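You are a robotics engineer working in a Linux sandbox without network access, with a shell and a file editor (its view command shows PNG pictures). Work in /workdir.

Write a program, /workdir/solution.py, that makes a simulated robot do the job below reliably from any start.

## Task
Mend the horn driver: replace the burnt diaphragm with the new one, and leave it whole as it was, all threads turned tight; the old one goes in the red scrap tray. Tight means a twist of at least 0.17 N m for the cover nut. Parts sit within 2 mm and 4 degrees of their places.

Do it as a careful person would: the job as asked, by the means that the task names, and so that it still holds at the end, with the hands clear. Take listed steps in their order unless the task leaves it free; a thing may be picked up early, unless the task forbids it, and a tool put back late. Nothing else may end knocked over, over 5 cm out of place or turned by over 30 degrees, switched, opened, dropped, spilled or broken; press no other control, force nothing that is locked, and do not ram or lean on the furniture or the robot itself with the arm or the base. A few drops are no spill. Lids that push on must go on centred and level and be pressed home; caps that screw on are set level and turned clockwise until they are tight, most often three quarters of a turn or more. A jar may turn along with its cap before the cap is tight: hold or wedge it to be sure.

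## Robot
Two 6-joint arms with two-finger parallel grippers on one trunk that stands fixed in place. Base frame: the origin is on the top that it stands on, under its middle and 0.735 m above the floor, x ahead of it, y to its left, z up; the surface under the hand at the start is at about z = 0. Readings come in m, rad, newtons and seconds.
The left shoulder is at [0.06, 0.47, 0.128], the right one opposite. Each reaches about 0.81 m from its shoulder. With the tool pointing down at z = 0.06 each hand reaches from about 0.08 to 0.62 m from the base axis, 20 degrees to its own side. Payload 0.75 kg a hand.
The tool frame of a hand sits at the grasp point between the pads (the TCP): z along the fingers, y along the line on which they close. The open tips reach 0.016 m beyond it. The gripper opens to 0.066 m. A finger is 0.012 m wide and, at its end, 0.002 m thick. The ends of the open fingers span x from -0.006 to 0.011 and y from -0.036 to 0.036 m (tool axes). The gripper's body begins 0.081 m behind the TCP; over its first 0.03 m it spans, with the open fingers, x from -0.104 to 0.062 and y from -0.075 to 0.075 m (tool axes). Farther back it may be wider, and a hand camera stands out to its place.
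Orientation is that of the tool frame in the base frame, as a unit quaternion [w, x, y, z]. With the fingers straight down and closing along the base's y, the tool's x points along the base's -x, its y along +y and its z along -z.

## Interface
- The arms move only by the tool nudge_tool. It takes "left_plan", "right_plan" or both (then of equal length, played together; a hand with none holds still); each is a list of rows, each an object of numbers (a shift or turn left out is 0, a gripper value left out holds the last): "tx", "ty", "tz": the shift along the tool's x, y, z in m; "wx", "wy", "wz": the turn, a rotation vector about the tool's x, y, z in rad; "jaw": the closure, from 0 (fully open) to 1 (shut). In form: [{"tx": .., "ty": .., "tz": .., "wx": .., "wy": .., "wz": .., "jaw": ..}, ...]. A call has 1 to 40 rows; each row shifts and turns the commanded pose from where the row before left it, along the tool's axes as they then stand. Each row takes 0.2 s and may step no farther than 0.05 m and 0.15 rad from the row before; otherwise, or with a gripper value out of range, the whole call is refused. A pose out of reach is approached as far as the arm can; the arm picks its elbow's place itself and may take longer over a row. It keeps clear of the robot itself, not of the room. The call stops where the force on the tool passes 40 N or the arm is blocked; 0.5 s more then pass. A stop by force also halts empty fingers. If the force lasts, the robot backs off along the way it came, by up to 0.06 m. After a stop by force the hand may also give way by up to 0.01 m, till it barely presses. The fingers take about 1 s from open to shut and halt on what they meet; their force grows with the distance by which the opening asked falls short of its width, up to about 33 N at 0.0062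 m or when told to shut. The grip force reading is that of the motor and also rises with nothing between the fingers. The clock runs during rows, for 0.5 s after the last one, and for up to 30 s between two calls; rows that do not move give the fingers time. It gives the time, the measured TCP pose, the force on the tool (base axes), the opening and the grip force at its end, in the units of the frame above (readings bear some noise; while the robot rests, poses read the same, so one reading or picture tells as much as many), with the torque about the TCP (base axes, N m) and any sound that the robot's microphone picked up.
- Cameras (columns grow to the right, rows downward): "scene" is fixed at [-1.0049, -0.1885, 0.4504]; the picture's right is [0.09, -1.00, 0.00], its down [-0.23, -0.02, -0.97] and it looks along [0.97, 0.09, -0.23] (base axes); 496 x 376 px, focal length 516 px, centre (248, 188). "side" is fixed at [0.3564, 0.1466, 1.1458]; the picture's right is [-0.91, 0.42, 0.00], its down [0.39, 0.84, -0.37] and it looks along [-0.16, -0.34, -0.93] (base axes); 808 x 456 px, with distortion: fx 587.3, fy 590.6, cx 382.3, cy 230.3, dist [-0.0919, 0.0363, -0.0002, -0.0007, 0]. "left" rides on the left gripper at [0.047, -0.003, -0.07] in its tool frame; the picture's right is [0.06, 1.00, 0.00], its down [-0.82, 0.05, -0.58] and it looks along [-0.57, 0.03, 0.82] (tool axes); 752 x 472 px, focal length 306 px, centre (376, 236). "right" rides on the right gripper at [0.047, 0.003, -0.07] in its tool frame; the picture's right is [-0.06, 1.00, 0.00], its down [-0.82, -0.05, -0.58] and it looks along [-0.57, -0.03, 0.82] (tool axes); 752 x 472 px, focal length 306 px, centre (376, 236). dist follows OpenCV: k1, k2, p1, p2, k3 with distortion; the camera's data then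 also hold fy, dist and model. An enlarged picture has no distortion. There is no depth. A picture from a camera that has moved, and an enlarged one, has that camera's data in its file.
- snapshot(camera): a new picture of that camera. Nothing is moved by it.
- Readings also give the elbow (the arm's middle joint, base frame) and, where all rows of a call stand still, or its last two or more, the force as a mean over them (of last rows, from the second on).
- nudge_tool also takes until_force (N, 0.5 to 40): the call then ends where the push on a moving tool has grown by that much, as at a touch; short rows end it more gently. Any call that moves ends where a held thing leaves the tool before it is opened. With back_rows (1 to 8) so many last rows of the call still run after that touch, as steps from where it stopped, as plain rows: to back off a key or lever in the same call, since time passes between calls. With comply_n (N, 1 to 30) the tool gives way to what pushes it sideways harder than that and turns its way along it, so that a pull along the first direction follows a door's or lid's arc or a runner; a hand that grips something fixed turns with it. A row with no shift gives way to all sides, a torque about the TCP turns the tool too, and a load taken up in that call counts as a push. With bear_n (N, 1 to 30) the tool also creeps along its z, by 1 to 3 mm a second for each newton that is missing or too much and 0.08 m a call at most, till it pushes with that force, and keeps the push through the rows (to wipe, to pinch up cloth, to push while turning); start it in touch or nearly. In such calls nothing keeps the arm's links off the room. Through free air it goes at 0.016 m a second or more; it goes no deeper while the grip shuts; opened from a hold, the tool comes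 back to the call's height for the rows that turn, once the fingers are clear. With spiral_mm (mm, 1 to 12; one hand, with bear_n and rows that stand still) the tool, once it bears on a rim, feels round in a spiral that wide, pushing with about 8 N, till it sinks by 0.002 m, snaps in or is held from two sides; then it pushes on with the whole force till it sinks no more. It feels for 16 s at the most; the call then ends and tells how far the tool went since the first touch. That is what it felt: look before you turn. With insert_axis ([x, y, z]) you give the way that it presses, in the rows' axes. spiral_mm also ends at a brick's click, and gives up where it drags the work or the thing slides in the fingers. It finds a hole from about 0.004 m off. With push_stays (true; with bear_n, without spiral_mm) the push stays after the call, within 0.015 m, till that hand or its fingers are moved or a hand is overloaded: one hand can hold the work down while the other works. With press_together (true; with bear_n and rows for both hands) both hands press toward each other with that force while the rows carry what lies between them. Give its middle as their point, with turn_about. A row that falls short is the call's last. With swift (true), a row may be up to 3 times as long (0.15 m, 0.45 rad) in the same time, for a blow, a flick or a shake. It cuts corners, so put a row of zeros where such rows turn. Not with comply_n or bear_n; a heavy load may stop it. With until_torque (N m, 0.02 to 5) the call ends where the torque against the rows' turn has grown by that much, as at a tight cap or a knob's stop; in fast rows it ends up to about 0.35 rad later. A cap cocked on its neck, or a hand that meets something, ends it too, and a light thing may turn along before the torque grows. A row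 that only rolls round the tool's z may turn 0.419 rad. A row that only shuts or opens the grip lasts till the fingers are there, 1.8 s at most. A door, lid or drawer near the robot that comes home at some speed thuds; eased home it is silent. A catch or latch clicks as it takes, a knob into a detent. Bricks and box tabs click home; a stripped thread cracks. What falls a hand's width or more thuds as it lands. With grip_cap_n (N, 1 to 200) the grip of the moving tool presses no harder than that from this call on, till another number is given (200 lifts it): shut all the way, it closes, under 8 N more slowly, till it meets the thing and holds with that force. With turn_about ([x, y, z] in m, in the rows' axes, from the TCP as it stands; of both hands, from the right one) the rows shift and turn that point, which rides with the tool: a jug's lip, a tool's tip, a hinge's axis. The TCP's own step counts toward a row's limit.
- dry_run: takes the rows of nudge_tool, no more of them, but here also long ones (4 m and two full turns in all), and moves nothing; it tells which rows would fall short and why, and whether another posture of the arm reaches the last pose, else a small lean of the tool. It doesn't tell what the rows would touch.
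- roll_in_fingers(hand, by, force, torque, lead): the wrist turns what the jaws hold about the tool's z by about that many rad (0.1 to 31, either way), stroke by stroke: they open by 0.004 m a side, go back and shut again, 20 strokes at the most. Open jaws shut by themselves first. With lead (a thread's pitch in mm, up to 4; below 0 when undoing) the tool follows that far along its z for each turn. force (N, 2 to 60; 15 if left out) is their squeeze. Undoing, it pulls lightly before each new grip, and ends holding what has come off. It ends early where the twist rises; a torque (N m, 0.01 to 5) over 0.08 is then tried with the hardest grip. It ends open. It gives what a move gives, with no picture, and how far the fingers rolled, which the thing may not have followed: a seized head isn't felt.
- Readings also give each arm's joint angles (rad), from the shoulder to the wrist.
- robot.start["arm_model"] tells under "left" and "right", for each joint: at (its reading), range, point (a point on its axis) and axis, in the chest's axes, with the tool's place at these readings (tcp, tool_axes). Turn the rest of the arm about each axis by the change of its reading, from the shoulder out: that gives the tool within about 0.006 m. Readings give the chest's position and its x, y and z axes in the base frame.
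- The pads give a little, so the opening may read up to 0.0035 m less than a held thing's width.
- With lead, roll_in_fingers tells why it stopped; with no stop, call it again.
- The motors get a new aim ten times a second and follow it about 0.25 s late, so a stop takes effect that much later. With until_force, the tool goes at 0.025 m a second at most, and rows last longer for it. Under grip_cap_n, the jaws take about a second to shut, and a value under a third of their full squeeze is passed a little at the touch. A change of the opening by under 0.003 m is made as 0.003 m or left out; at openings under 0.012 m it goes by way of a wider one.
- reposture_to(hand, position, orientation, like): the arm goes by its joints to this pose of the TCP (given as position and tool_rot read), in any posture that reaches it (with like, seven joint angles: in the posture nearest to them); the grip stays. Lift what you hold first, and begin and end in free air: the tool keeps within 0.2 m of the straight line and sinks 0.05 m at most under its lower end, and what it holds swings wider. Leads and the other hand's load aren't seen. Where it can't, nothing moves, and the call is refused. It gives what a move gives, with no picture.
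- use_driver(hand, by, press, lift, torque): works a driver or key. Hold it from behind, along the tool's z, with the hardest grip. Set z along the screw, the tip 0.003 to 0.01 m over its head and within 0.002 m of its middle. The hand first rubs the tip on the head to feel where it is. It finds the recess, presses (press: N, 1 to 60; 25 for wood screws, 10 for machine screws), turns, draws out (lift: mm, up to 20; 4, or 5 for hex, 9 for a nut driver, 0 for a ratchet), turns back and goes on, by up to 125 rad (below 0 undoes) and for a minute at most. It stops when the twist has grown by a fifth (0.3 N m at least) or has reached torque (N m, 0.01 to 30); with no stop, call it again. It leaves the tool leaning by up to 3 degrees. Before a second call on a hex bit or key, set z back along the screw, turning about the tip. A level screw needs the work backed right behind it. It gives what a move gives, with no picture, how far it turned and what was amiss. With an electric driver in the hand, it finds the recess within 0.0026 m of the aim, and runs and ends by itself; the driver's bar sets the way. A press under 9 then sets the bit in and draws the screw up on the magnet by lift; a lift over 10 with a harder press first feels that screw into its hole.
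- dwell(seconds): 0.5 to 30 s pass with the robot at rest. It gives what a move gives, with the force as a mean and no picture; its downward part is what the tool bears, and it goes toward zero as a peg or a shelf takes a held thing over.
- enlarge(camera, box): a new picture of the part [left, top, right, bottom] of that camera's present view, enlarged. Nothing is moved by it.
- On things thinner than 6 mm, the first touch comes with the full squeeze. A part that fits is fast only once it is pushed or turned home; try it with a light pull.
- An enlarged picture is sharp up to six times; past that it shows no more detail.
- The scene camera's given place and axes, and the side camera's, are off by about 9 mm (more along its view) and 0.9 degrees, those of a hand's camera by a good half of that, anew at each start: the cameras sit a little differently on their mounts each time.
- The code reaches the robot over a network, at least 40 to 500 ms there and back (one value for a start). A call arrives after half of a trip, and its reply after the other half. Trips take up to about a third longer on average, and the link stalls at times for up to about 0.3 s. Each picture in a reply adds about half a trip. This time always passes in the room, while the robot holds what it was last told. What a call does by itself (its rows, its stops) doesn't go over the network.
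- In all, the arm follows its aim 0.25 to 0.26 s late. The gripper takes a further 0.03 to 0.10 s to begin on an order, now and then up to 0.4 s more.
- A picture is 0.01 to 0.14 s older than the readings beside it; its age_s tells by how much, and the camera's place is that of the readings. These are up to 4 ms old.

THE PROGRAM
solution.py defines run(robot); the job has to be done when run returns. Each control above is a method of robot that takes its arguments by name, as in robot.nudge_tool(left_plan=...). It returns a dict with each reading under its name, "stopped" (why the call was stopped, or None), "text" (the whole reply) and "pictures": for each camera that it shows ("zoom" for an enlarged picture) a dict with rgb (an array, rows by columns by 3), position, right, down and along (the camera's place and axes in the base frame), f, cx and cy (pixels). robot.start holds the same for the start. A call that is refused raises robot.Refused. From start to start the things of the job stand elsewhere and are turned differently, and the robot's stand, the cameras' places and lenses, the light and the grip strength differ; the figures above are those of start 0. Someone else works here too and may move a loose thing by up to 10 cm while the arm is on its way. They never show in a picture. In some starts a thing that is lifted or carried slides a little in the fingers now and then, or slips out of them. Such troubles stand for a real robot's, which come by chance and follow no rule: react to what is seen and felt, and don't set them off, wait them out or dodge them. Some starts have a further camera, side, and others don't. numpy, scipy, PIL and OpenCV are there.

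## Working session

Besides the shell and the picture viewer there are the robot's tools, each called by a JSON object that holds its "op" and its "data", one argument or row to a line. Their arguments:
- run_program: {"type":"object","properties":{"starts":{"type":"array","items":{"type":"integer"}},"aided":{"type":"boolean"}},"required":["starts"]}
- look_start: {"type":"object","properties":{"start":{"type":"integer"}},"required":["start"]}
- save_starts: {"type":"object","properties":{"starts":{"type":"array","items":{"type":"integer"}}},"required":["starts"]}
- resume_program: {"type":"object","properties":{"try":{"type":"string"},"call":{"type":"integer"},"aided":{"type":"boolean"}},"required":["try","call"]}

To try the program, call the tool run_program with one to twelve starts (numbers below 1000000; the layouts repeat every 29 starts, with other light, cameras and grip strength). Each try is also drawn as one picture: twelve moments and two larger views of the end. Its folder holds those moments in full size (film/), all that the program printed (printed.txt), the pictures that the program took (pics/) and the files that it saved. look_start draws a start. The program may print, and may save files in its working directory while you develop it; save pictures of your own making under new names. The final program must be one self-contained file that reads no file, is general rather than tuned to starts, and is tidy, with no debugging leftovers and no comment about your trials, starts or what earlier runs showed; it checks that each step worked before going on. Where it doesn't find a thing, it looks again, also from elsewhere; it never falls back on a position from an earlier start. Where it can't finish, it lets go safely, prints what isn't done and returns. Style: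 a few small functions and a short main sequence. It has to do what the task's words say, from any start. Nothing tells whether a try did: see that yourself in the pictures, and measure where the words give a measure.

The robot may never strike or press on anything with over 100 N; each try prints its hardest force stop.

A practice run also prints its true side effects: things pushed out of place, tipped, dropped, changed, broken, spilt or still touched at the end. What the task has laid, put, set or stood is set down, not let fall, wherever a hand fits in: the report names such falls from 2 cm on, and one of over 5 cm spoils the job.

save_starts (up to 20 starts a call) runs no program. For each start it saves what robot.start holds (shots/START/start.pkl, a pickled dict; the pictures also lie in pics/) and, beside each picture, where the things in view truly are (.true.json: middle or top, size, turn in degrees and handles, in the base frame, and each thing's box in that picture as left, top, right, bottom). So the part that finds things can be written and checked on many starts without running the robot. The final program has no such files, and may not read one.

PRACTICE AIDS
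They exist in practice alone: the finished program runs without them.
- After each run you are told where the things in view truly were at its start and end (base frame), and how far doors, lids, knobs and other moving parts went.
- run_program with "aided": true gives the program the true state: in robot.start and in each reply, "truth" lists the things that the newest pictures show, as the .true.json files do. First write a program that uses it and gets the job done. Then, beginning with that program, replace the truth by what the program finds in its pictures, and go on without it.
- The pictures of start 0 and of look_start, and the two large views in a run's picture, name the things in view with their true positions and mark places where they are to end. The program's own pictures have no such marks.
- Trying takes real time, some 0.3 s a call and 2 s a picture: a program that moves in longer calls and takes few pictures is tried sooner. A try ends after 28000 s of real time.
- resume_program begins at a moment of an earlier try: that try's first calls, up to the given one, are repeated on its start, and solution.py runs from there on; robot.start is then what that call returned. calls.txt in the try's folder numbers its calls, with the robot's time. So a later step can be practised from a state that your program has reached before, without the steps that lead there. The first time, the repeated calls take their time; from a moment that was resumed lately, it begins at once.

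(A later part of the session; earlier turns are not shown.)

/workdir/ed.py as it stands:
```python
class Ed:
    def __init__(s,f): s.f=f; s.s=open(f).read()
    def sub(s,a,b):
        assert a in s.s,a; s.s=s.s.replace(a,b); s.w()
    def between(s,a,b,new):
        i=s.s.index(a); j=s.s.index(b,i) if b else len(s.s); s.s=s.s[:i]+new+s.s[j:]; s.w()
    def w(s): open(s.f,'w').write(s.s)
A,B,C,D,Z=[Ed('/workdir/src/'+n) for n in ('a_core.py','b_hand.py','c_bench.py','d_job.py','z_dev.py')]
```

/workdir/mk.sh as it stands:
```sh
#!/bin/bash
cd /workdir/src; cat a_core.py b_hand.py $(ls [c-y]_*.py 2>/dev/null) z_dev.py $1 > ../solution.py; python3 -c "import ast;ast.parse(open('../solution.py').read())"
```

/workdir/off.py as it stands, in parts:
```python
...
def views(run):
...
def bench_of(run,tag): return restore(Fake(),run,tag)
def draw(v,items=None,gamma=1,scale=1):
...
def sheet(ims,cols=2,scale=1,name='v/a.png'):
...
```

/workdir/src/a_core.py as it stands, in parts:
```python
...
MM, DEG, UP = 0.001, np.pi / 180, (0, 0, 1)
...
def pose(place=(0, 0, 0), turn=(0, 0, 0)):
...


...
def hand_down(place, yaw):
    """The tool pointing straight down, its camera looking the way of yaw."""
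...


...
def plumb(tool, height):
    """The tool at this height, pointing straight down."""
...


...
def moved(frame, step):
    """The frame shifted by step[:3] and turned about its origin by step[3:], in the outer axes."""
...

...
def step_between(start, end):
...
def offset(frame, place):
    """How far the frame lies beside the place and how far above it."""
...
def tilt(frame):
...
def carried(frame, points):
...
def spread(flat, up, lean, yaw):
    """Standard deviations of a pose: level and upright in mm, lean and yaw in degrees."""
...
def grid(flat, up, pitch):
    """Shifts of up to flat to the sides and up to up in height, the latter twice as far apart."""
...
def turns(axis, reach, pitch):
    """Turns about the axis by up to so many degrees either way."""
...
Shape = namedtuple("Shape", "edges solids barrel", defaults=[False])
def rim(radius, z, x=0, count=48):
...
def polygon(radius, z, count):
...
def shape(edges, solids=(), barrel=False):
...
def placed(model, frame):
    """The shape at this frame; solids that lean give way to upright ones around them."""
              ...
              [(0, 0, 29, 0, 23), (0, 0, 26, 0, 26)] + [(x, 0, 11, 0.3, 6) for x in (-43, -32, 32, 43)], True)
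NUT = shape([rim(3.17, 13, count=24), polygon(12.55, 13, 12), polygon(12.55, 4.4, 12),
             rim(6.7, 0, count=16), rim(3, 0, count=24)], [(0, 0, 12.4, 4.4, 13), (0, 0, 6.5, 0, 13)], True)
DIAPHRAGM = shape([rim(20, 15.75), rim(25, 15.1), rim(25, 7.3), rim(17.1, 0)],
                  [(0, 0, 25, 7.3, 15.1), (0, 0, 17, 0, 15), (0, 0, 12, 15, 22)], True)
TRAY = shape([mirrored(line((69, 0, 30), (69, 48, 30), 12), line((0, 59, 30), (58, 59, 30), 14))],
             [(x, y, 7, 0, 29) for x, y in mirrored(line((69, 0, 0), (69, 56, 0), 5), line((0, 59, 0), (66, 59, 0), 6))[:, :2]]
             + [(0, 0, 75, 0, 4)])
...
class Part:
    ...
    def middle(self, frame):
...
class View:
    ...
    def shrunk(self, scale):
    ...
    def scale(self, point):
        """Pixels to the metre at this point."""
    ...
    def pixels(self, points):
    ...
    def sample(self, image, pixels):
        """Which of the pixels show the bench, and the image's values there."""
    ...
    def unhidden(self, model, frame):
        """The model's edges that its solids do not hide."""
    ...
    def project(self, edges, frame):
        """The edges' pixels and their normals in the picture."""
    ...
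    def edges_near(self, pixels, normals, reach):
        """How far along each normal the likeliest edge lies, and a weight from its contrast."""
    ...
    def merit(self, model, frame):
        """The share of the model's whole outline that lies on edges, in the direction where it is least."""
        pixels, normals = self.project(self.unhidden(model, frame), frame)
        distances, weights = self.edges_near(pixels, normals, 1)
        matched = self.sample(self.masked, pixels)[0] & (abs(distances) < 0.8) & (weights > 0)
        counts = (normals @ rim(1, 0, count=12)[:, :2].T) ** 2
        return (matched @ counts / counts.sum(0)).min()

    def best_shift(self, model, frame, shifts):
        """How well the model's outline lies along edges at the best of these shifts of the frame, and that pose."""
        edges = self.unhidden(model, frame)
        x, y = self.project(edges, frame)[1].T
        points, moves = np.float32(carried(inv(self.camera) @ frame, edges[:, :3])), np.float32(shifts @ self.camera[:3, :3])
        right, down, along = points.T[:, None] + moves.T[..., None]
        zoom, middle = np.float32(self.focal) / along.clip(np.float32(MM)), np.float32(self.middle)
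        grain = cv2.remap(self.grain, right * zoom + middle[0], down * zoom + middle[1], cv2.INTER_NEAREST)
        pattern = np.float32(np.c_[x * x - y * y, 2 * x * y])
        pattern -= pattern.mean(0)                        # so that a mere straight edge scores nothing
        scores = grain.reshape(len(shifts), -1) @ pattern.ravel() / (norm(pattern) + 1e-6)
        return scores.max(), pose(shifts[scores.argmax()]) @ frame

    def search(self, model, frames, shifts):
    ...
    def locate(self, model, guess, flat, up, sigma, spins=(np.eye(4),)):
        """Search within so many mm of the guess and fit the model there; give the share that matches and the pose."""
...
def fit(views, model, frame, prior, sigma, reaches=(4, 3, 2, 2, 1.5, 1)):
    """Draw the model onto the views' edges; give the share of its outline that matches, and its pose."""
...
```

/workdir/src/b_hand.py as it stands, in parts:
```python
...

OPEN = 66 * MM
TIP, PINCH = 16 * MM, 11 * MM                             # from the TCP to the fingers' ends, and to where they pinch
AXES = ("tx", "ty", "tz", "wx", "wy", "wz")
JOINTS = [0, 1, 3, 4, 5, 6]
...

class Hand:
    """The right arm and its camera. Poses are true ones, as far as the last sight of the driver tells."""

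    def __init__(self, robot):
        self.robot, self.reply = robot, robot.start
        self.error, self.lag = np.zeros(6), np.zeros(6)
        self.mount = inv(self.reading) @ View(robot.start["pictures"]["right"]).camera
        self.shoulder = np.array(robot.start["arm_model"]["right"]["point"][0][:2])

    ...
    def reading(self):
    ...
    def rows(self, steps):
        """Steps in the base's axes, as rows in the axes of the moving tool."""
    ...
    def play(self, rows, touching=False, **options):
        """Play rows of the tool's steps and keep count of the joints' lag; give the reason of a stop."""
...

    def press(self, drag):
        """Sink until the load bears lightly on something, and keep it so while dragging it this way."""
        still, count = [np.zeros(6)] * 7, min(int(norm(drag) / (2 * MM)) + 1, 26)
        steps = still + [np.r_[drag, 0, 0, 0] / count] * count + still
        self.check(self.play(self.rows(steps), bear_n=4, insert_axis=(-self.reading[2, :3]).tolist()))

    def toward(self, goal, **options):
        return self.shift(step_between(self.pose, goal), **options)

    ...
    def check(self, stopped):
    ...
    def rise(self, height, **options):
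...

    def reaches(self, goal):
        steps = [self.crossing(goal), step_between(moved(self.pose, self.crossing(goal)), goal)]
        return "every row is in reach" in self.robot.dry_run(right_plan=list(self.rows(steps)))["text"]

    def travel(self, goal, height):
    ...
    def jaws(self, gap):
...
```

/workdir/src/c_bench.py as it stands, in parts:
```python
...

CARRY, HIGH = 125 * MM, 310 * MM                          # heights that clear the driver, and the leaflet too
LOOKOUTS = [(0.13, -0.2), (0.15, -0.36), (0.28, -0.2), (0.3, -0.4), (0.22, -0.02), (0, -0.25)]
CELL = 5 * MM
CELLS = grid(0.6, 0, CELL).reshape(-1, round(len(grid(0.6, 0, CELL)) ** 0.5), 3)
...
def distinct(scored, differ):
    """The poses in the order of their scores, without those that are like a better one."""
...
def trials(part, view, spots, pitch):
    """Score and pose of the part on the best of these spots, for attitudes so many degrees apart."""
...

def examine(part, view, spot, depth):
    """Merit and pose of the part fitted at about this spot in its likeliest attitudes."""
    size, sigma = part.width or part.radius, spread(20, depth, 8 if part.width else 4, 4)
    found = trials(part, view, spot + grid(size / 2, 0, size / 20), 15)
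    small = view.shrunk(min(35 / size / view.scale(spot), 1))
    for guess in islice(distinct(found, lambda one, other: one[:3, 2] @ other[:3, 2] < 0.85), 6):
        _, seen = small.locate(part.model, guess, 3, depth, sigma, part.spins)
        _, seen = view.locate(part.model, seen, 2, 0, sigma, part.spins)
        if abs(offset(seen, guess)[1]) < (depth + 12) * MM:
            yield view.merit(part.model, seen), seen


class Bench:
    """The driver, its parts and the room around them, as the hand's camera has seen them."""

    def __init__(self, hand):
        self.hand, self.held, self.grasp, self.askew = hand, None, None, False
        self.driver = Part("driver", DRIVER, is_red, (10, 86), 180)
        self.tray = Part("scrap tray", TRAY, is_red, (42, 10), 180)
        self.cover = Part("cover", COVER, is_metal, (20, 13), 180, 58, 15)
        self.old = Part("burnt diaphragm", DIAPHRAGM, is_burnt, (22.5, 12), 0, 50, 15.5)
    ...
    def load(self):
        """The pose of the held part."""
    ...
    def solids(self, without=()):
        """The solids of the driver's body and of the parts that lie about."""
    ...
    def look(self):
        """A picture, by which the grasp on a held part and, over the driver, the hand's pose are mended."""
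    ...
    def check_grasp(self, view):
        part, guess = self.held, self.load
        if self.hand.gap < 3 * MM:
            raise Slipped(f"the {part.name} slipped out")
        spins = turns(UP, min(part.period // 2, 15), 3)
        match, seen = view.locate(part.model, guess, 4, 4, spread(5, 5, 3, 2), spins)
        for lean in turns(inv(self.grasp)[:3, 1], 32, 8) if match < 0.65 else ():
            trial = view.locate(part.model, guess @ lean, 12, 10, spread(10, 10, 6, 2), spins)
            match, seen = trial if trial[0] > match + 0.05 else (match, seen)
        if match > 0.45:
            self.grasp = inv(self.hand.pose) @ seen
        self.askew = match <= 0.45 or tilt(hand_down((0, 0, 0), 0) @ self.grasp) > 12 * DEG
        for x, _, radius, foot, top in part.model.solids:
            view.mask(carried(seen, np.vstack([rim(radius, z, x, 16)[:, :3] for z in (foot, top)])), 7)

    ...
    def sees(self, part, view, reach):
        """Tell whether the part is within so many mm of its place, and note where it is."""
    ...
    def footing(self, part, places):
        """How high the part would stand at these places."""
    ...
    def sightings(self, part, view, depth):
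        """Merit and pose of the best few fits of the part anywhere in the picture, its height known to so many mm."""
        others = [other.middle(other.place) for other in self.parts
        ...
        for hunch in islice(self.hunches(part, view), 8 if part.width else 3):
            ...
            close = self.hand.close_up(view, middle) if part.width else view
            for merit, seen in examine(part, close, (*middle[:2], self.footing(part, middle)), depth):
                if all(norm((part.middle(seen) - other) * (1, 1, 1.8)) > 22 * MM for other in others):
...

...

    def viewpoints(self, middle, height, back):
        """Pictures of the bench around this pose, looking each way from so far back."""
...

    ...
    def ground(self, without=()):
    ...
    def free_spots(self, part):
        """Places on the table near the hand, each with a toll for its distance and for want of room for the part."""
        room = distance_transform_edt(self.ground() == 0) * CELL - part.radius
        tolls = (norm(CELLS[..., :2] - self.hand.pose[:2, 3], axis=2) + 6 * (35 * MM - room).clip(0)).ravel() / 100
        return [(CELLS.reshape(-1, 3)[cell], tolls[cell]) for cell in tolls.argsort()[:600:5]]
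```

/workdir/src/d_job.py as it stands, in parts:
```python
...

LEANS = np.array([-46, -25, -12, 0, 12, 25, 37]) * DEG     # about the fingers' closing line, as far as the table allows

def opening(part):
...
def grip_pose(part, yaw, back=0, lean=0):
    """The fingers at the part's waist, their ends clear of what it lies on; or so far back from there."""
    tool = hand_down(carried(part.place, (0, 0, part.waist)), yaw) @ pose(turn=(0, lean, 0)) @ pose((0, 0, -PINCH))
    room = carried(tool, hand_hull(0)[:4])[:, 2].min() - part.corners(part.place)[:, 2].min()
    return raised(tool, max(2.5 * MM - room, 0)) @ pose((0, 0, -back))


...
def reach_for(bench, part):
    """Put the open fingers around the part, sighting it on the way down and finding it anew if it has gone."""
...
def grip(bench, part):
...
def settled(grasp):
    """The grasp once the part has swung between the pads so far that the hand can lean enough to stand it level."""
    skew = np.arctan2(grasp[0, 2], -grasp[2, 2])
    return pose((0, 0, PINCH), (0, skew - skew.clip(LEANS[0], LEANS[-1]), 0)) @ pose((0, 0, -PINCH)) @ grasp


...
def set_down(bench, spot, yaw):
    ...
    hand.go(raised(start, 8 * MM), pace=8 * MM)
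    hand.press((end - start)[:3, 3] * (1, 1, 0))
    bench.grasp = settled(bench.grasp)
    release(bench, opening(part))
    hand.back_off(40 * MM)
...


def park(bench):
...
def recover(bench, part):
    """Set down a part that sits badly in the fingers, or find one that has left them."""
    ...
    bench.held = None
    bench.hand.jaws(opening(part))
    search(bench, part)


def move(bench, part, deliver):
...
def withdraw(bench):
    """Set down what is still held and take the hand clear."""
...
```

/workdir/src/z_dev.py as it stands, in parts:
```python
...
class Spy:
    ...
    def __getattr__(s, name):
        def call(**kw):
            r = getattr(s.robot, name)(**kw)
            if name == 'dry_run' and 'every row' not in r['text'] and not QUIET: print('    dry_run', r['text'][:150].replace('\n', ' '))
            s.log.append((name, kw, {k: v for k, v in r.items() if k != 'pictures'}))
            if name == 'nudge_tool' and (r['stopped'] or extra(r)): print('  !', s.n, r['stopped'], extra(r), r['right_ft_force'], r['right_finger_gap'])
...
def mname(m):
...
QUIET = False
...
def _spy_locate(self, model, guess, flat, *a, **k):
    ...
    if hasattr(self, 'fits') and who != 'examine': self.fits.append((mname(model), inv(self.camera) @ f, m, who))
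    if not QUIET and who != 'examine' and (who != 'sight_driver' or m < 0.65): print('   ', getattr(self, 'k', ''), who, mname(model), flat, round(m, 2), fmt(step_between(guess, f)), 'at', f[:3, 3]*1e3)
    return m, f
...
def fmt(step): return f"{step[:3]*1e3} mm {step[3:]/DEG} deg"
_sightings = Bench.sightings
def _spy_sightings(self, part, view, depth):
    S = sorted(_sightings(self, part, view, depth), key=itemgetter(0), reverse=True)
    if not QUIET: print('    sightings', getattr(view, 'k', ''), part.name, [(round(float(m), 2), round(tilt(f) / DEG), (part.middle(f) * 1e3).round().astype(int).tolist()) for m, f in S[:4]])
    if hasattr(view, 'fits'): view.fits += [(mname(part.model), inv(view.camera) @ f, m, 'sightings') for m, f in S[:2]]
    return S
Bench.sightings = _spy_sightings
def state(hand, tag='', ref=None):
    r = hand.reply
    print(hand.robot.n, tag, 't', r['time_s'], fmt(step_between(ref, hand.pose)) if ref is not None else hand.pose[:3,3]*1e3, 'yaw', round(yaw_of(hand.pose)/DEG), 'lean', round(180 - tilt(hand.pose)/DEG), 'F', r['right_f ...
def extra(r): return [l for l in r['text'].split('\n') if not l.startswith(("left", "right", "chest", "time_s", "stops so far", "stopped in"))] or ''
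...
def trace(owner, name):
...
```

View /workdir/v/a.png

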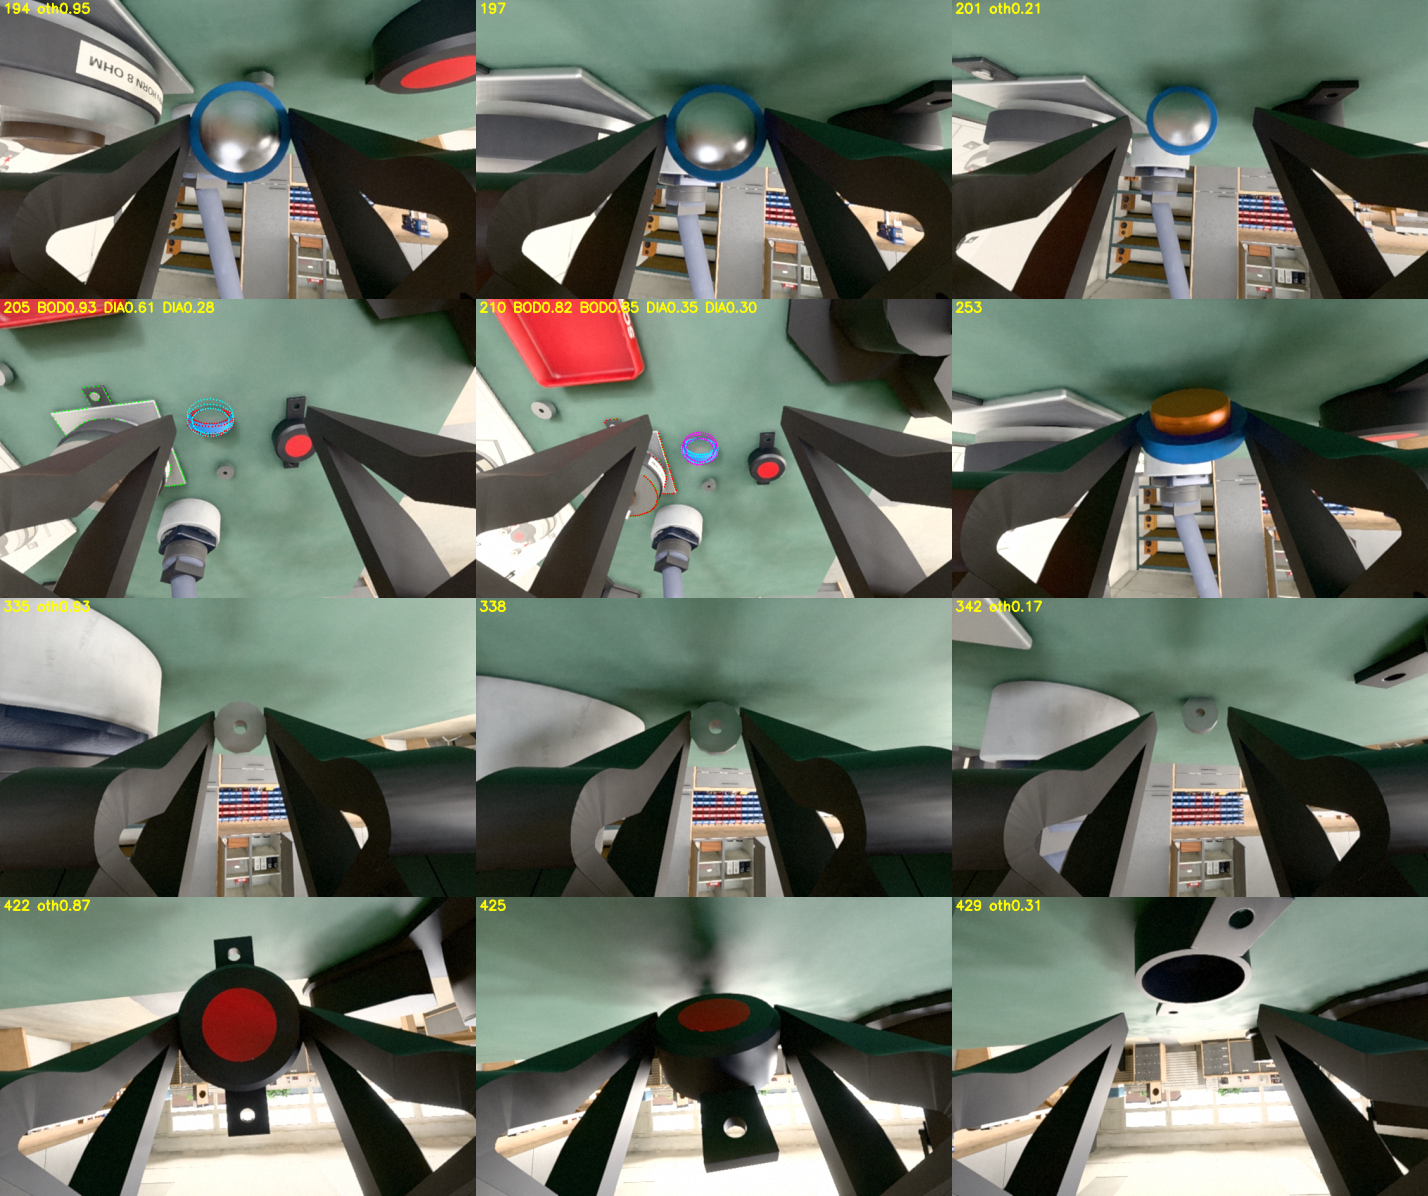

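```bash
cd /workdir && export OMP_NUM_THREADS=1 && cat > /tmp/zs.py <<'E'
exec(open('off.py').read()); QUIET=True
V=views(sys.argv[1]); ims=[]
for k0 in map(int,sys.argv[2:]):
    v0=V[k0]
    for n,f,m,w in v0.fits:
        if w!='sightings': continue
        F=v0.camera@f; Z=[V[k] for k in range(k0+1,k0+9) if k in V and np.allclose(V[k].camera,v0.camera)] or [v0]
        z=min(Z,key=lambda z:norm(z.pixels(F[:3,3])-(376,236))); c=z.pixels(F[:3,3]); s=z.scale(F[:3,3])*{'NUT':0.022,'DIAPHRAGM':0.04,'COVER':0.065}[n]; g=140/s
        M=np.array([[g,0,140-c[0]*g],[0,g,140-c[1]*g]]); a=cv2.warpAffine(np.ascontiguousarray(z.rgb[...,::-1]),M,(280,280),flags=cv2.INTER_CUBIC); a=(255*(a/255.)**0.75).astype(np.uint8); b=a.copy()
        p,nr=z.project(z.unhidden(globals()[n],F),F); d,wt=z.edges_near(p,nr,1)
        for q,ok in zip(p*g+M[:,2],(abs(d)<0.8)&(wt>0)): cv2.circle(b,tuple(map(int,q.round())),1,(0,255,0) if ok else (0,0,255),-1)
        cv2.putText(b,f'{k0} {m:.2f} t{tilt(F)/DEG:.0f}',(3,15),0,.55,(0,255,255),2); ims+= [a,b]
sheet(ims,6)
E
python3 /tmp/zs.py 023_start31 205 210 218 347 360 373 434
```

```text
(no output)
```

View /workdir/v/a.png

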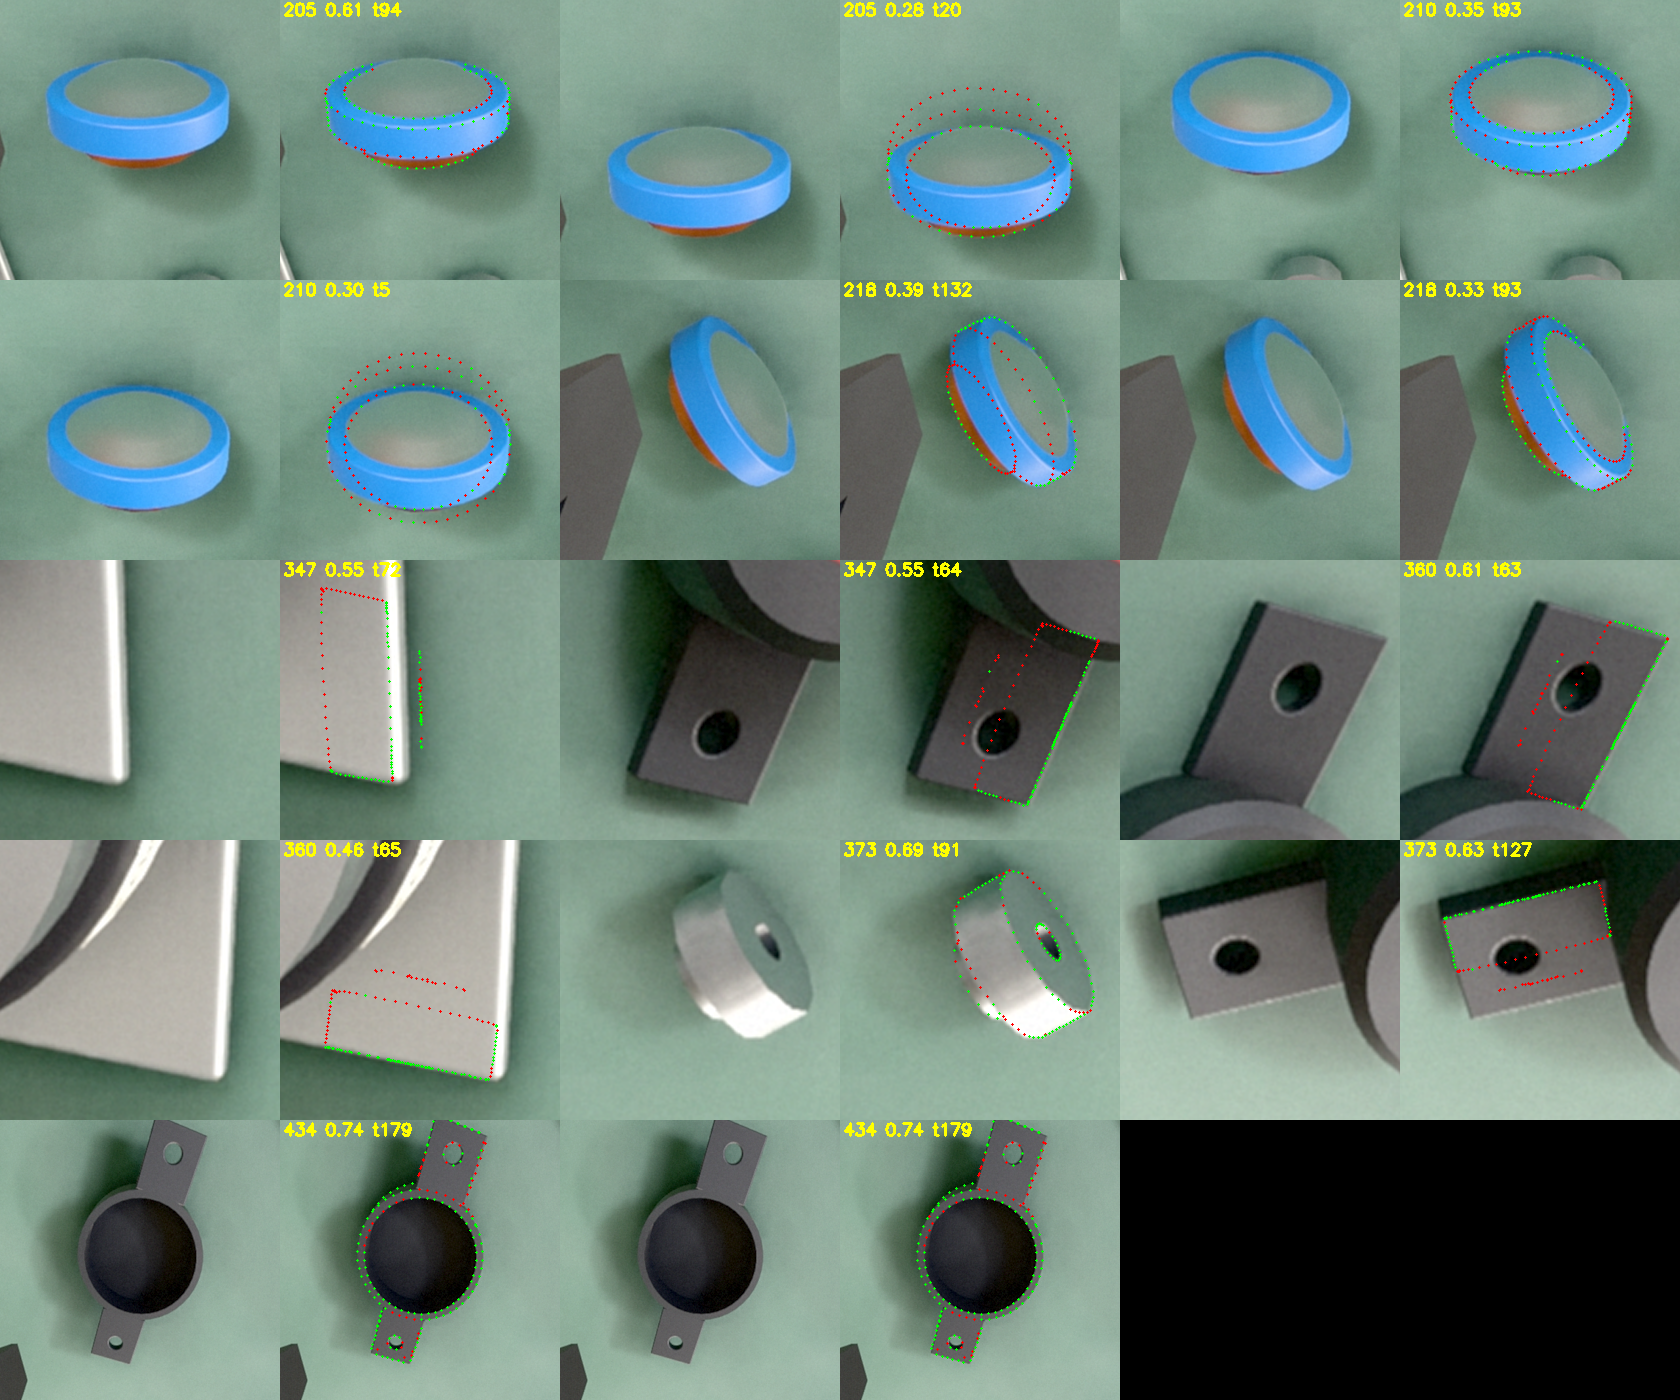

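```bash
cd /workdir && export OMP_NUM_THREADS=1 && cat > /tmp/pf.py <<'E'
exec(open('off.py').read()); QUIET=True
from scipy.optimize import minimize
V=views('023_start31')
def samples(name,ks):
    out=[]
    for k in ks:
        v=V[k]
        for n,f,m,w in v.fits:
            if n!=name: continue
            F=v.camera@f
            if w=='sightings':
                if abs(tilt(F)/DEG-92)>6 and tilt(F)>0.1 and tilt(F)<3: continue
                Z=[V[j] for j in range(k+1,k+9) if j in V and np.allclose(V[j].camera,v.camera)]
                out.append((min(Z,key=lambda z:norm(z.pixels(F[:3,3])-(376,236))),F))
            else: out.append((v,F))
            break
    return out
def report(make,groups,S):
    model=make()
    for v,F in S:
        m,F=fit([v],model,F,F,spread(20,20,8,8)); s=v.scale(F[:3,3])*MM; line=f'{v.k} m{m:.2f} t{tilt(F)/DEG:.0f} s{s:.1f}'
        for name,e in groups:
            E=v.unhidden(Shape(e*MM,model.solids),F)
            if len(E)<4: continue
            p,n=v.project(E,F); d,w=v.edges_near(p,n,2); ok=(w>0.3)&v.sample(v.masked,p)[0]
            if ok.sum()<4: continue
            rad=E[:,:3]*(1,1,0); rad/=norm(rad,axis=1,keepdims=True)
            A=np.c_[[((v.pixels(carried(F,E[:,:3]+x*MM))-p)*n).sum(1) for x in (rad,np.array([0,0,1.]))]].T[ok]
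            sol=np.linalg.solve(A.T@A+np.eye(2)*2,A.T@d[ok]); line+=f' | {name} dr{sol[0]:+.2f} dz{sol[1]:+.2f}'
        print(line)
for zb,zt,rt in ((7.3,15.1,25),(6.8,15.1,25)):
    g=[('dome',rim(20,15.75)),('top',rim(rt,zt)),('bot',rim(25,zb)),('coil',rim(17.1,0))]
    print(zb); report(lambda:shape([e for _,e in g],[(0,0,25,zb,zt),(0,0,17,0,15),(0,0,12,15,22)],True),g,samples('DIAPHRAGM',[205,210,231,238,242,262,272,278]))
for zb in (4.4,3.6):
    g=[('hole',rim(3.17,13,count=24)),('top',polygon(12.55,13,12)),('bot',polygon(12.55,zb,12)),('boss',rim(6.7,0,count=16))]
    print(zb); report(lambda:shape([e for _,e in g],[(0,0,12.4,zb,13),(0,0,6.5,0,13)],True),g,samples('NUT',[373]))
E
python3 /tmp/pf.py
```

```text
7.3
206 m0.71 t94 s3.1 | dome dr-0.34 dz+0.03 | top dr-0.21 dz+0.03 | bot dr-0.03 dz-0.51 | coil dr-0.43 dz-0.15
211 m0.74 t93 s3.1 | dome dr-0.62 dz+0.04 | top dr-0.57 dz+0.05 | bot dr-0.45 dz-0.25 | coil dr+0.36 dz+0.96
231 m0.71 t93 s2.6 | top dr-0.24 dz+0.62 | bot dr-0.34 dz-0.16 | coil dr-0.25 dz+0.07
238 m0.74 t93 s3.6 | top dr-0.10 dz+0.62 | bot dr-0.04 dz-0.09 | coil dr-0.23 dz+0.06
242 m0.00 t93 s3.6
263 m0.96 t0 s2.8 | dome dr+0.02 dz-0.05 | top dr-0.00 dz+0.05 | bot dr+0.01 dz-0.01
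272 m0.97 t1 s2.2 | dome dr+0.03 dz-0.11 | top dr+0.01 dz+0.01 | bot dr-0.00 dz+0.07
278 m0.94 t1 s2.8 | dome dr-0.00 dz-0.06 | top dr-0.04 dz+0.14 | bot dr+0.06 dz-0.10
6.8
206 m0.89 t94 s3.1 | dome dr-0.39 dz+0.02 | top dr-0.28 dz+0.04 | bot dr-0.11 dz-0.03 | coil dr-0.44 dz-0.10
211 m0.91 t93 s3.1 | dome dr-0.28 dz+0.02 | top dr-0.16 dz+0.02 | bot dr-0.03 dz+0.03 | coil dr+0.22 dz+0.65
231 m0.62 t93 s2.7 | top dr-1.09 dz+0.09 | bot dr-1.18 dz+0.07 | coil dr-0.80 dz+0.04
238 m0.42 t93 s3.7 | top dr-1.00 dz+0.27 | bot dr-0.63 dz+0.13 | coil dr-0.51 dz+0.05
242 m0.00 t93 s3.6
263 m0.95 t0 s2.8 | dome dr+0.04 dz-0.08 | top dr+0.02 dz-0.00 | bot dr+0.02 dz+0.20
272 m0.97 t1 s2.2 | dome dr+0.04 dz-0.13 | top dr+0.03 dz-0.02 | bot dr-0.01 dz+0.19
278 m0.97 t1 s2.8 | dome dr+0.01 dz-0.09 | top dr-0.04 dz+0.14 | bot dr+0.05 dz+0.09
4.4
377 m0.71 t91 s3.0 | hole dr-0.10 dz+0.04 | top dr-0.08 dz+0.11 | bot dr+0.09 dz-0.23 | boss dr+0.24 dz+0.36
3.6
377 m0.77 t91 s3.0 | hole dr-0.21 dz+0.05 | top dr+0.11 dz+0.06 | bot dr-0.21 dz+0.02 | boss dr+0.29 dz+0.59
```

```bash
cd /workdir && cat > /tmp/e3.py <<'E'
from ed import *
A.sub("polygon(12.55, 4.4, 12)","polygon(12.55, 4, 12)"); A.sub("[(0, 0, 12.4, 4.4, 13)","[(0, 0, 12.4, 4, 13)")
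A.sub("rim(25, 7.3), rim(17.1, 0)]","rim(25, 7), rim(17, 0)]"); A.sub("[(0, 0, 25, 7.3, 15.1)","[(0, 0, 25, 7, 15.1)")
A.between("        distances, weights = self.edges_near(pixels, normals, 1)\n","    def best_shift",'''        distances, weights = self.edges_near(pixels, normals, 1.5)
        matched = self.sample(self.masked, pixels)[0] & (abs(distances) < 1.2) & (weights > 0)
        crowds = np.exp(-((pixels[:, None] - pixels) ** 2).sum(2) / 18).sum(1, keepdims=True)
        lengths = (normals @ rim(1, 0, count=12)[:, :2].T) ** 2 / crowds
        return (matched @ lengths / lengths.sum(0)).min()

''')
B.between('    def press(self','    def toward','''    def press(self, force, drag):
        """Sink until the load bears on something with this force, and keep it so while dragging it this way."""
        still, count = [np.zeros(6)] * 7, min(int(norm(drag) / (2 * MM)) + 1, 26)
        steps = still + [np.r_[drag, 0, 0, 0] / count] * count + still
        self.check(self.play(self.rows(steps), bear_n=force, insert_axis=(-self.reading[2, :3]).tolist()))

''')
B.between('    def reaches(self','        return "every row','''    def reaches(self, goal):
        crossing = self.crossing(plumb(goal, max(goal[2, 3], CARRY)))
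        steps = [crossing, step_between(moved(self.pose, crossing), goal)]
''')
B.sub('''OPEN = 66 * MM
''','''OPEN = 66 * MM
CARRY, HIGH = 125 * MM, 310 * MM                          # heights that clear the driver, and the leaflet too
''')
B.sub('''class Hand:''','''def swung(grasp, angle):
    """The pose of a part in the tool frame after it has swung between the pads by this angle."""
    return pose((0, 0, PINCH), (0, angle, 0)) @ pose((0, 0, -PINCH)) @ grasp


class Hand:''')
C.sub('''CARRY, HIGH = 125 * MM, 310 * MM                          # heights that clear the driver, and the leaflet too
''','')
C.between("        for lean in turns(inv(self.grasp)","        if match > 0.45:",'''        for angle in sorted(range(-100, 101, 10), key=abs):
            if match < 0.65:
                guess = self.hand.pose @ swung(self.grasp, angle * DEG)
                trial = view.locate(part.model, guess, 10, 10, spread(10, 10, 6, 2), spins)
                match, seen = trial if view.merit(part.model, trial[1]) > view.merit(part.model, seen) else (match, seen)
''')
C.between('''            for merit, seen in examine(''','''    def viewpoints''','''            merit, seen = examine(part, close, (*middle[:2], self.footing(part, middle)), depth)
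            if all(norm((part.middle(seen) - other) * (1, 1, 1.8)) > 22 * MM for other in others):
                yield merit, seen

    def spot(self, part, views, depth=6):
        """The part's likeliest pose in these pictures, or None; the better it shows, the fewer of them are used."""
        merit, best = 0.5, None
        for count, view in enumerate(views):
            for sighting in self.sightings(part, view, depth):
                merit, best = max((merit, best), sighting, key=itemgetter(0))
                if best is not None and merit > 0.72 - 0.04 * count:
                    return best
        return best

''')
C.between('def examine','class Bench','''def examine(part, view, spot, depth):
    """Merit and pose of the best fit of the part at about this spot, in any attitude."""
    size, sigma = part.width or part.radius, spread(20, depth, 8 if part.width else 4, 4)
    found, fits = trials(part, view, spot + grid(size / 2, 0, size / 20), 15), []
    small = view.shrunk(min(35 / size / view.scale(spot), 1))
    for guess in islice(distinct(found, lambda one, other: one[:3, 2] @ other[:3, 2] < 0.85), 6):
        _, seen = small.locate(part.model, guess, 3, depth, sigma, part.spins)
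        _, seen = view.locate(part.model, seen, 2, 0, sigma, part.spins)
        fits.append((view.merit(part.model, seen) * (abs(offset(seen, guess)[1]) < (depth + 12) * MM), seen))
    return max(fits, key=itemgetter(0))


''')
C.sub("        room = distance_transform_edt(self.ground() == 0) * CELL - part.radius\n","        room = np.minimum(distance_transform_edt(self.ground() == 0) * CELL, norm(CELLS, axis=2) - 0.1) - part.radius\n")
D.sub('''    tool = hand_down(carried(part.place, (0, 0, part.waist)), yaw) @ pose(turn=(0, lean, 0)) @ pose((0, 0, -PINCH))
''','''    waist = carried(part.place, (0, 0, part.waist * (1 + min(part.place[2, 2], 0) / 2)))
    tool = hand_down(waist, yaw) @ pose(turn=(0, lean, 0)) @ pose((0, 0, -PINCH))
''')
D.sub("    return pose((0, 0, PINCH), (0, skew - skew.clip(LEANS[0], LEANS[-1]), 0)) @ pose((0, 0, -PINCH)) @ grasp","    return swung(grasp, skew - skew.clip(LEANS[0], LEANS[-1]))")
D.sub('''    hand.press((end - start)[:3, 3] * (1, 1, 0))
    bench.grasp = settled(bench.grasp)
''','''    hand.press(FORCE if bench.askew else 4, (end - start)[:3, 3] * (1, 1, 0))
    if bench.askew:
        bench.grasp = settled(bench.grasp)
        bench.look()
''')
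D.sub("LEANS = np","FORCE = 12\nLEANS = np")
D.sub('''    bench.hand.jaws(opening(part))
    search(bench, part)
''','''    bench.hand.jaws(opening(part))
    if not bench.sees(part, bench.look(), 15):
        search(bench, part)
''')
Z.between("def _spy_sightings","Bench.sightings =","""def _spy_sightings(self, part, view, depth):
    for m, f in _sightings(self, part, view, depth):
        if not QUIET and m > 0.4: print('    sighting', getattr(view, 'k', ''), part.name, round(float(m), 2), 'tilt', round(tilt(f) / DEG), (part.middle(f) * 1e3).round().astype(int).tolist())
        if hasattr(view, 'fits') and m > 0.4: view.fits.append((mname(part.model), inv(view.camera) @ f, m, 'sightings'))
        yield m, f
""")
Z.sub("print('    dry_run', r['text'][:150].replace('\\n', ' '))","print('    dry_run', r['text'][28:110].replace('\\n', ' '))")
Z.sub(", 'err', fmt(hand.error))",")")
Z.sub("if not QUIET and who != 'examine' and (who != 'sight_driver' or m < 0.65)","if not QUIET and who != 'examine' and (who != 'sight_driver' or 0.3 < m < 0.65) and (who != 'check_grasp' or flat < 5 or m > 0.5)")
E
python3 /tmp/e3.py; cat > src/t12.py <<'E'
def true_of(hand, part):
    name = {'cover': 'back cover', 'first nut': 'cover nut', 'second nut': 'cover nut'}.get(part.name, part.name)
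    T = hand.robot.snapshot(camera='right').get('truth') or []
    return sorted([(t['centre'], t['yaw'], t['tilt'], t['foot_top_z']) for t in T if t['name'] == name], key=lambda t: norm(np.array(t[0])[:2] - part.place[:2, 3]))[:1]
def invert(part):
    top = part.model.solids[:, 4].max(); F = pose((0, 0, top), (0, np.pi, 0)); s = part.model.solids.copy(); s[:, 3:] = top - s[:, :2:-1]
    part.model = Shape(placed(part.model, F).edges, s, True); part.place = part.place @ F; part.paint = carried(F, part.paint); vars(part).pop('core', None)
    part.waist, part.other = getattr(part, 'other', {13: 0.006, 22: 0.012, 26: 0.013}[round(top * 1e3)]), part.waist
_press = Hand.press; CAP = 200
def _spy_press(self, force, drag):
    a = self.pose
    if force > 4 and CAP < 200: self.play([{'jaw': 1}, {}, {}], grip_cap_n=CAP, touching=True)
    _press(self, force, drag); print('    press', force, CAP, drag * 1e3, fmt(step_between(a, self.pose)), self.reply['right_ft_force'], self.gap, self.reply['right_finger_force'])
    if force > 4 and CAP < 200: self.play([{}], grip_cap_n=200, touching=True)
Hand.press = _spy_press
def turn_over(bench, part, tag):
    for attempt in range(4):
        try:
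            if attempt: recover(bench, part)
            before = round(tilt(part.place) / DEG); reach_for(bench, part); grip(bench, part); bench.hand.rise(20 * MM, pace=4 * MM); bench.look()
            skew = round(np.arctan2(bench.grasp[0, 2], -bench.grasp[2, 2]) / DEG)
            try: park(bench); return
            finally: print('ROLL', tag, part.name, FORCE, CAP, 'from', before, 'skew', skew, 'believed', round(tilt(part.place) / DEG), 'truth', true_of(bench.hand, part), bench.hand.robot.n)
        except Slipped as e: print(e)
def main(robot):
    global FORCE, CAP
    FORCE, CAP = [(12, 200), (7, 12), (18, 200)][int(abs(robot.start['right_position'][0] * 1e4 + robot.start['right_position'][1] * 1e4) + 0.5) % 3]
    for n in ('find',): trace(Bench, n)
    for n in ('reach_for', 'grip', 'set_down', 'recover', 'unscrew'): trace(globals(), n)
    bench = Bench(Hand(robot)); todo = steps(bench)
    for k, part in enumerate((bench.new, bench.nuts[0], None, bench.cover)):
        print('=====', k, todo[k][0], 'real', round(time.time() - T0), 'cpu', round(time.process_time())); todo[k][1](); keep(bench, k)
        if part:
            try:
                invert(part)
                try: turn_over(bench, part, 'flip')
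                finally: invert(part)
                turn_over(bench, part, 'right')
            except Exception: traceback.print_exc(file=sys.stdout); withdraw(bench)
    print('===== end', 'real', round(time.time() - T0), 'cpu', round(time.process_time())); print('ALL DONE')
E
./mk.sh t12.py; export OMP_NUM_THREADS=1; cat > /tmp/reg.py <<'E'
# regression: survey searches and local fits on stored views
exec(open('off.py').read()); QUIET=True; cv2.setNumThreads(1)
for run in sys.argv[1:]:
    V=views(run); b=bench_of(run,0); ks=[k for k in sorted(V) if k<=pickle.load(open(f'runs/{run}/ck_0.pkl','rb'))['n']]
    for p in b.parts+[b.driver]: vars(p).pop('core',None)
    true={p:p.place for p in (b.driver,b.new,b.tray)}; line=run
    vs=[V[k] for k in ks if V[k].camera0[2,3]>0.3 and norm(V[k].camera[:3,3])>0.01]
    first=V[ks[0]]; first.camera=first.camera0; first.masked[:]=vs[0].masked
    keep={p:p.place for p in b.parts+[b.driver]}
    for p in keep: p.place=None
    t=time.process_time(); S=list(b.sightings(b.driver,first,20)); line+=f' driver {[(round(float(m),2),round(offset(f,true[b.driver])[0]*1e3)) for m,f in S]} {time.process_time()-t:.0f}s'
    for p in keep: p.place=keep[p]
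    for p in (b.new,b.tray):
        p.place=None; line+='\n    '+p.name; t=time.process_time()
        for v in vs[2:]: line+=' '+str([(round(float(m),2),round(norm((p.middle(f)-true[p][:3,3])[:2])*1e3),round(tilt(f)/DEG)) for m,f in b.sightings(p,v,6) if m>0.3]).replace(' ','')
        p.place=true[p]; line+=f' {time.process_time()-t:.0f}s'
    print(line,flush=True)
E
(python3 /tmp/reg.py 021_start31 021_start41 021_start52 021_start63 021_start74 > /tmp/o1.txt 2>&1 & python3 /tmp/reg.py 022_start11 022_start14 022_start17 022_start8 022_start16 > /tmp/o2.txt 2>&1; wait); cat /tmp/o1.txt /tmp/o2.txt | cut -c1-220
```

```text
021_start31 driver [(0.85, 23), (0.27, 221), (0.2, 355)] 10s
    new diaphragm [(0.33,221,47)] [] [(0.87,1,3),(0.38,314,115),(0.36,250,42),(0.39,261,153),(0.44,289,55)] [(0.44,2,2),(0.35,299,129),(0.36,225,31),(0.37,225,30),(0.31,303,30)] [(0.47,3,14)] [(0.87,2,2),(0.42,244,90)] 2
    scrap tray [(0.34,30,4)] [] [] [] [(0.73,24,4),(0.7,19,7),(0.56,224,31)] [(0.36,26,6)] 12s
021_start41 driver [(0.87, 11), (0.22, 205), (0.1, 231)] 8s
    new diaphragm [(0.62,3,14),(0.35,92,79),(0.35,119,44),(0.56,164,64),(0.33,191,79)] [(1.0,1,7),(0.35,143,32)] [(0.54,3,54),(0.36,174,74),(0.44,183,54),(0.36,171,145),(0.46,174,125)] [(0.71,2,2),(0.5,151,92),(0.41,109,
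    scrap tray [] [(0.46,5,1)] [] [] [] [(0.43,27,4)] 11s
021_start52 driver [(0.68, 17), (0.32, 275), (0.21, 193)] 9s
    new diaphragm [] [(0.36,2,15),(0.33,148,69)] [(0.86,1,4),(0.39,216,45),(0.39,216,45),(0.43,234,144)] [(0.57,1,2),(0.33,180,31),(0.36,180,27)] [(0.8,1,1)] [(0.62,0,11)] 21s
    scrap tray [] [(0.38,15,1)] [] [(0.37,40,8)] [(0.82,22,4),(0.72,19,4)] [(0.59,13,5)] 11s
021_start63 driver [(0.83, 17), (0.23, 228), (0.18, 169)] 9s
    new diaphragm [(0.84,1,2),(0.36,121,144),(0.42,160,52),(0.35,121,144),(0.35,118,69),(0.33,205,39)] [(0.85,0,0),(0.31,209,44),(0.4,105,35),(0.31,215,141)] [(0.64,1,2),(0.36,223,108),(0.37,125,46),(0.41,189,41),(0.36,1
    scrap tray [(0.47,10,4)] [(0.9,31,5)] [] [] [] [(0.52,14,2),(0.44,34,9)] 11s
021_start74 driver [(0.92, 30), (0.17, 235), (0.22, 308)] 8s
    new diaphragm [(0.59,221,113),(0.37,204,47),(0.34,169,131)] [(0.95,0,7),(0.35,231,158),(0.39,204,136)] [(1.0,5,19),(0.33,299,45),(0.46,228,140),(0.4,239,62),(0.41,242,74),(0.33,296,50)] [(0.89,1,2),(0.45,183,122),(0.
    scrap tray [(0.35,31,4)] [(0.5,7,4)] [] [(0.38,83,4)] [(0.86,34,5),(0.83,17,2),(0.58,225,32)] [] 12s
022_start11 driver [(0.84, 6), (0.18, 129)] 4s
    new diaphragm [(0.87,2,5),(0.39,134,134)] [(0.62,1,2)] [(0.81,1,2),(0.35,144,25)] [(0.87,2,2)] [] [(0.92,2,7)] 11s
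    scrap tray [] [(0.9,5,2),(0.82,20,3)] [] [(0.33,13,1)] [(0.69,225,12)] [] 8s
022_start14 driver [(0.85, 1), (0.17, 207), (0.14, 233)] 8s
    new diaphragm [(0.42,252,139),(0.44,258,126)] [(0.37,261,23),(0.42,254,122),(0.46,262,119),(0.49,268,59),(0.53,263,120)] [(0.94,1,1),(0.46,266,141),(0.33,325,62),(0.34,231,42),(0.46,277,68),(0.4,275,151),(0.4,296,55)
    scrap tray [] [(0.43,11,2)] [] [(0.61,29,9),(0.43,83,4)] [(0.88,34,5),(0.81,10,2),(0.63,226,32)] [] 12s
022_start17 driver [(0.85, 7), (0.17, 160), (0.15, 183)] 10s
    new diaphragm [(0.84,1,1)] [] [(0.77,4,162)] [(0.85,1,3)] [] [(0.58,2,8)] 8s
    scrap tray [(0.44,10,5)] [] [] [(0.38,12,1),(0.33,498,4)] [(0.49,236,5)] [(0.47,21,4)] 13s
022_start8 driver [(0.88, 15), (0.0, 138), (0.0, 116)] 8s
    new diaphragm [(0.88,0,2),(0.45,129,135),(0.43,204,113),(0.41,153,46),(0.44,125,134),(0.41,147,65)] [(0.44,163,53),(0.36,193,14),(0.43,158,27),(0.43,142,71),(0.42,166,128),(0.4,241,109)] [(0.97,2,1),(0.62,172,53),(0.
    scrap tray [(0.45,5,5)] [(0.65,12,11),(0.44,42,6)] [] [(0.37,21,4)] [(0.88,36,6),(0.78,34,2),(0.58,229,29)] [(0.52,22,13)] 12s
022_start16 driver [(0.93, 26), (0.24, 306), (0.18, 223)] 7s
    new diaphragm [(0.56,119,159),(0.43,219,51),(0.45,219,127),(0.42,214,147),(0.34,278,44)] [(0.86,0,0),(0.48,107,55),(0.52,224,46),(0.32,111,25),(0.49,218,124),(0.37,201,34),(0.55,104,51),(0.43,220,18)] [(1.0,4,20),(0.
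    scrap tray [] [] [] [(0.41,40,7),(0.31,84,4)] [(0.73,21,6),(0.62,225,29)] [(0.51,16,6),(0.49,17,1)] 13s
```

```bash
cd /workdir && export OMP_NUM_THREADS=1 && cat > /tmp/a.py <<'E'
exec(open('off.py').read()); QUIET=True; ims=[]
for run,i in (('022_start14',4),('022_start11',4),('021_start63',1),('021_start41',1)):
    V=views(run); b=bench_of(run,0); ks=[k for k in sorted(V) if k<=pickle.load(open(f'runs/{run}/ck_0.pkl','rb'))['n']]
    vs=[V[k] for k in ks if V[k].camera0[2,3]>0.3 and norm(V[k].camera[:3,3])>0.01]; v=vs[2+i]; vars(b.tray).pop('core',None); old=b.tray.place; b.tray.place=None
    S=list(b.sightings(b.tray,v,6)); print([(round(m,2),(f[:3,3]*1e3).round()) for m,f in S],old[:3,3]*1e3,[t['centre'] for t in v.truth or [] if 'tray' in t['name']])
    ims.append(draw(v,[(TRAY,f) for m,f in S],0.8))
sheet(ims,2)
E
python3 /tmp/a.py; grep -n "def spot" -A28 old/src3/c_bench.py | head -60
```

```text
124:    def spot(self, part, views, depth=6):
125-        """The part's likeliest pose in these pictures, or None; the better it shows, the fewer of them are used."""
126-        best, best_merit = None, 0.48
127-        for count, view in enumerate(views):
128-            for merit, seen in self.sightings(part, view, depth):
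129-                if merit > 0.85:
130-                    return seen
131-                if merit > best_merit:
132-                    best, best_merit = seen, merit
133-            if best is not None and best_merit > 0.8 - 0.1 * count:
134-                break
135-        return best
136-
137-    def viewpoints(self, middle, height, back):
138-        """Pictures of the bench around this pose, looking each way from so far back."""
139-        for yaw in yaw_of(self.hand.pose) + np.arange(6) * 60 * DEG:
140-            goal = hand_down(carried(yawed((*middle[:2, 3], height), yaw), (-back, 0, 0)), yaw)
141-            if self.reachable(goal) and self.crowding(self.ground(), goal, OPEN) == 0:
142-                self.travel(goal)
143-                view = self.hand.look()
144-                self.sight_driver(view)
145-                yield view
146-
147-    def find(self, part, views=()):
148-        """Look for a part in these pictures and then from elsewhere, and note where it is."""
149-        last = self.driver.place if part.place is None else part.place
150-        rounds = [self.viewpoints(last, *ring) for ring in ((0.18, 0.07), (HIGH, 0.07), (HIGH, -0.08))]
151-        seen = self.spot(part, chain(views, *rounds))
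152-        if seen is None:Traceback (most recent call last):
  File "/tmp/a.py", line 5, in <module>
    S=list(b.sightings(b.tray,v,6)); print([(round(m,2),(f[:3,3]*1e3).round()) for m,f in S],old[:3,3]*1e3,[t['centre'] for t in v.truth or [] if 'tray' in t['name']])
                                                                                                            ~^^^^^^^^^^
KeyError: 'centre'
```

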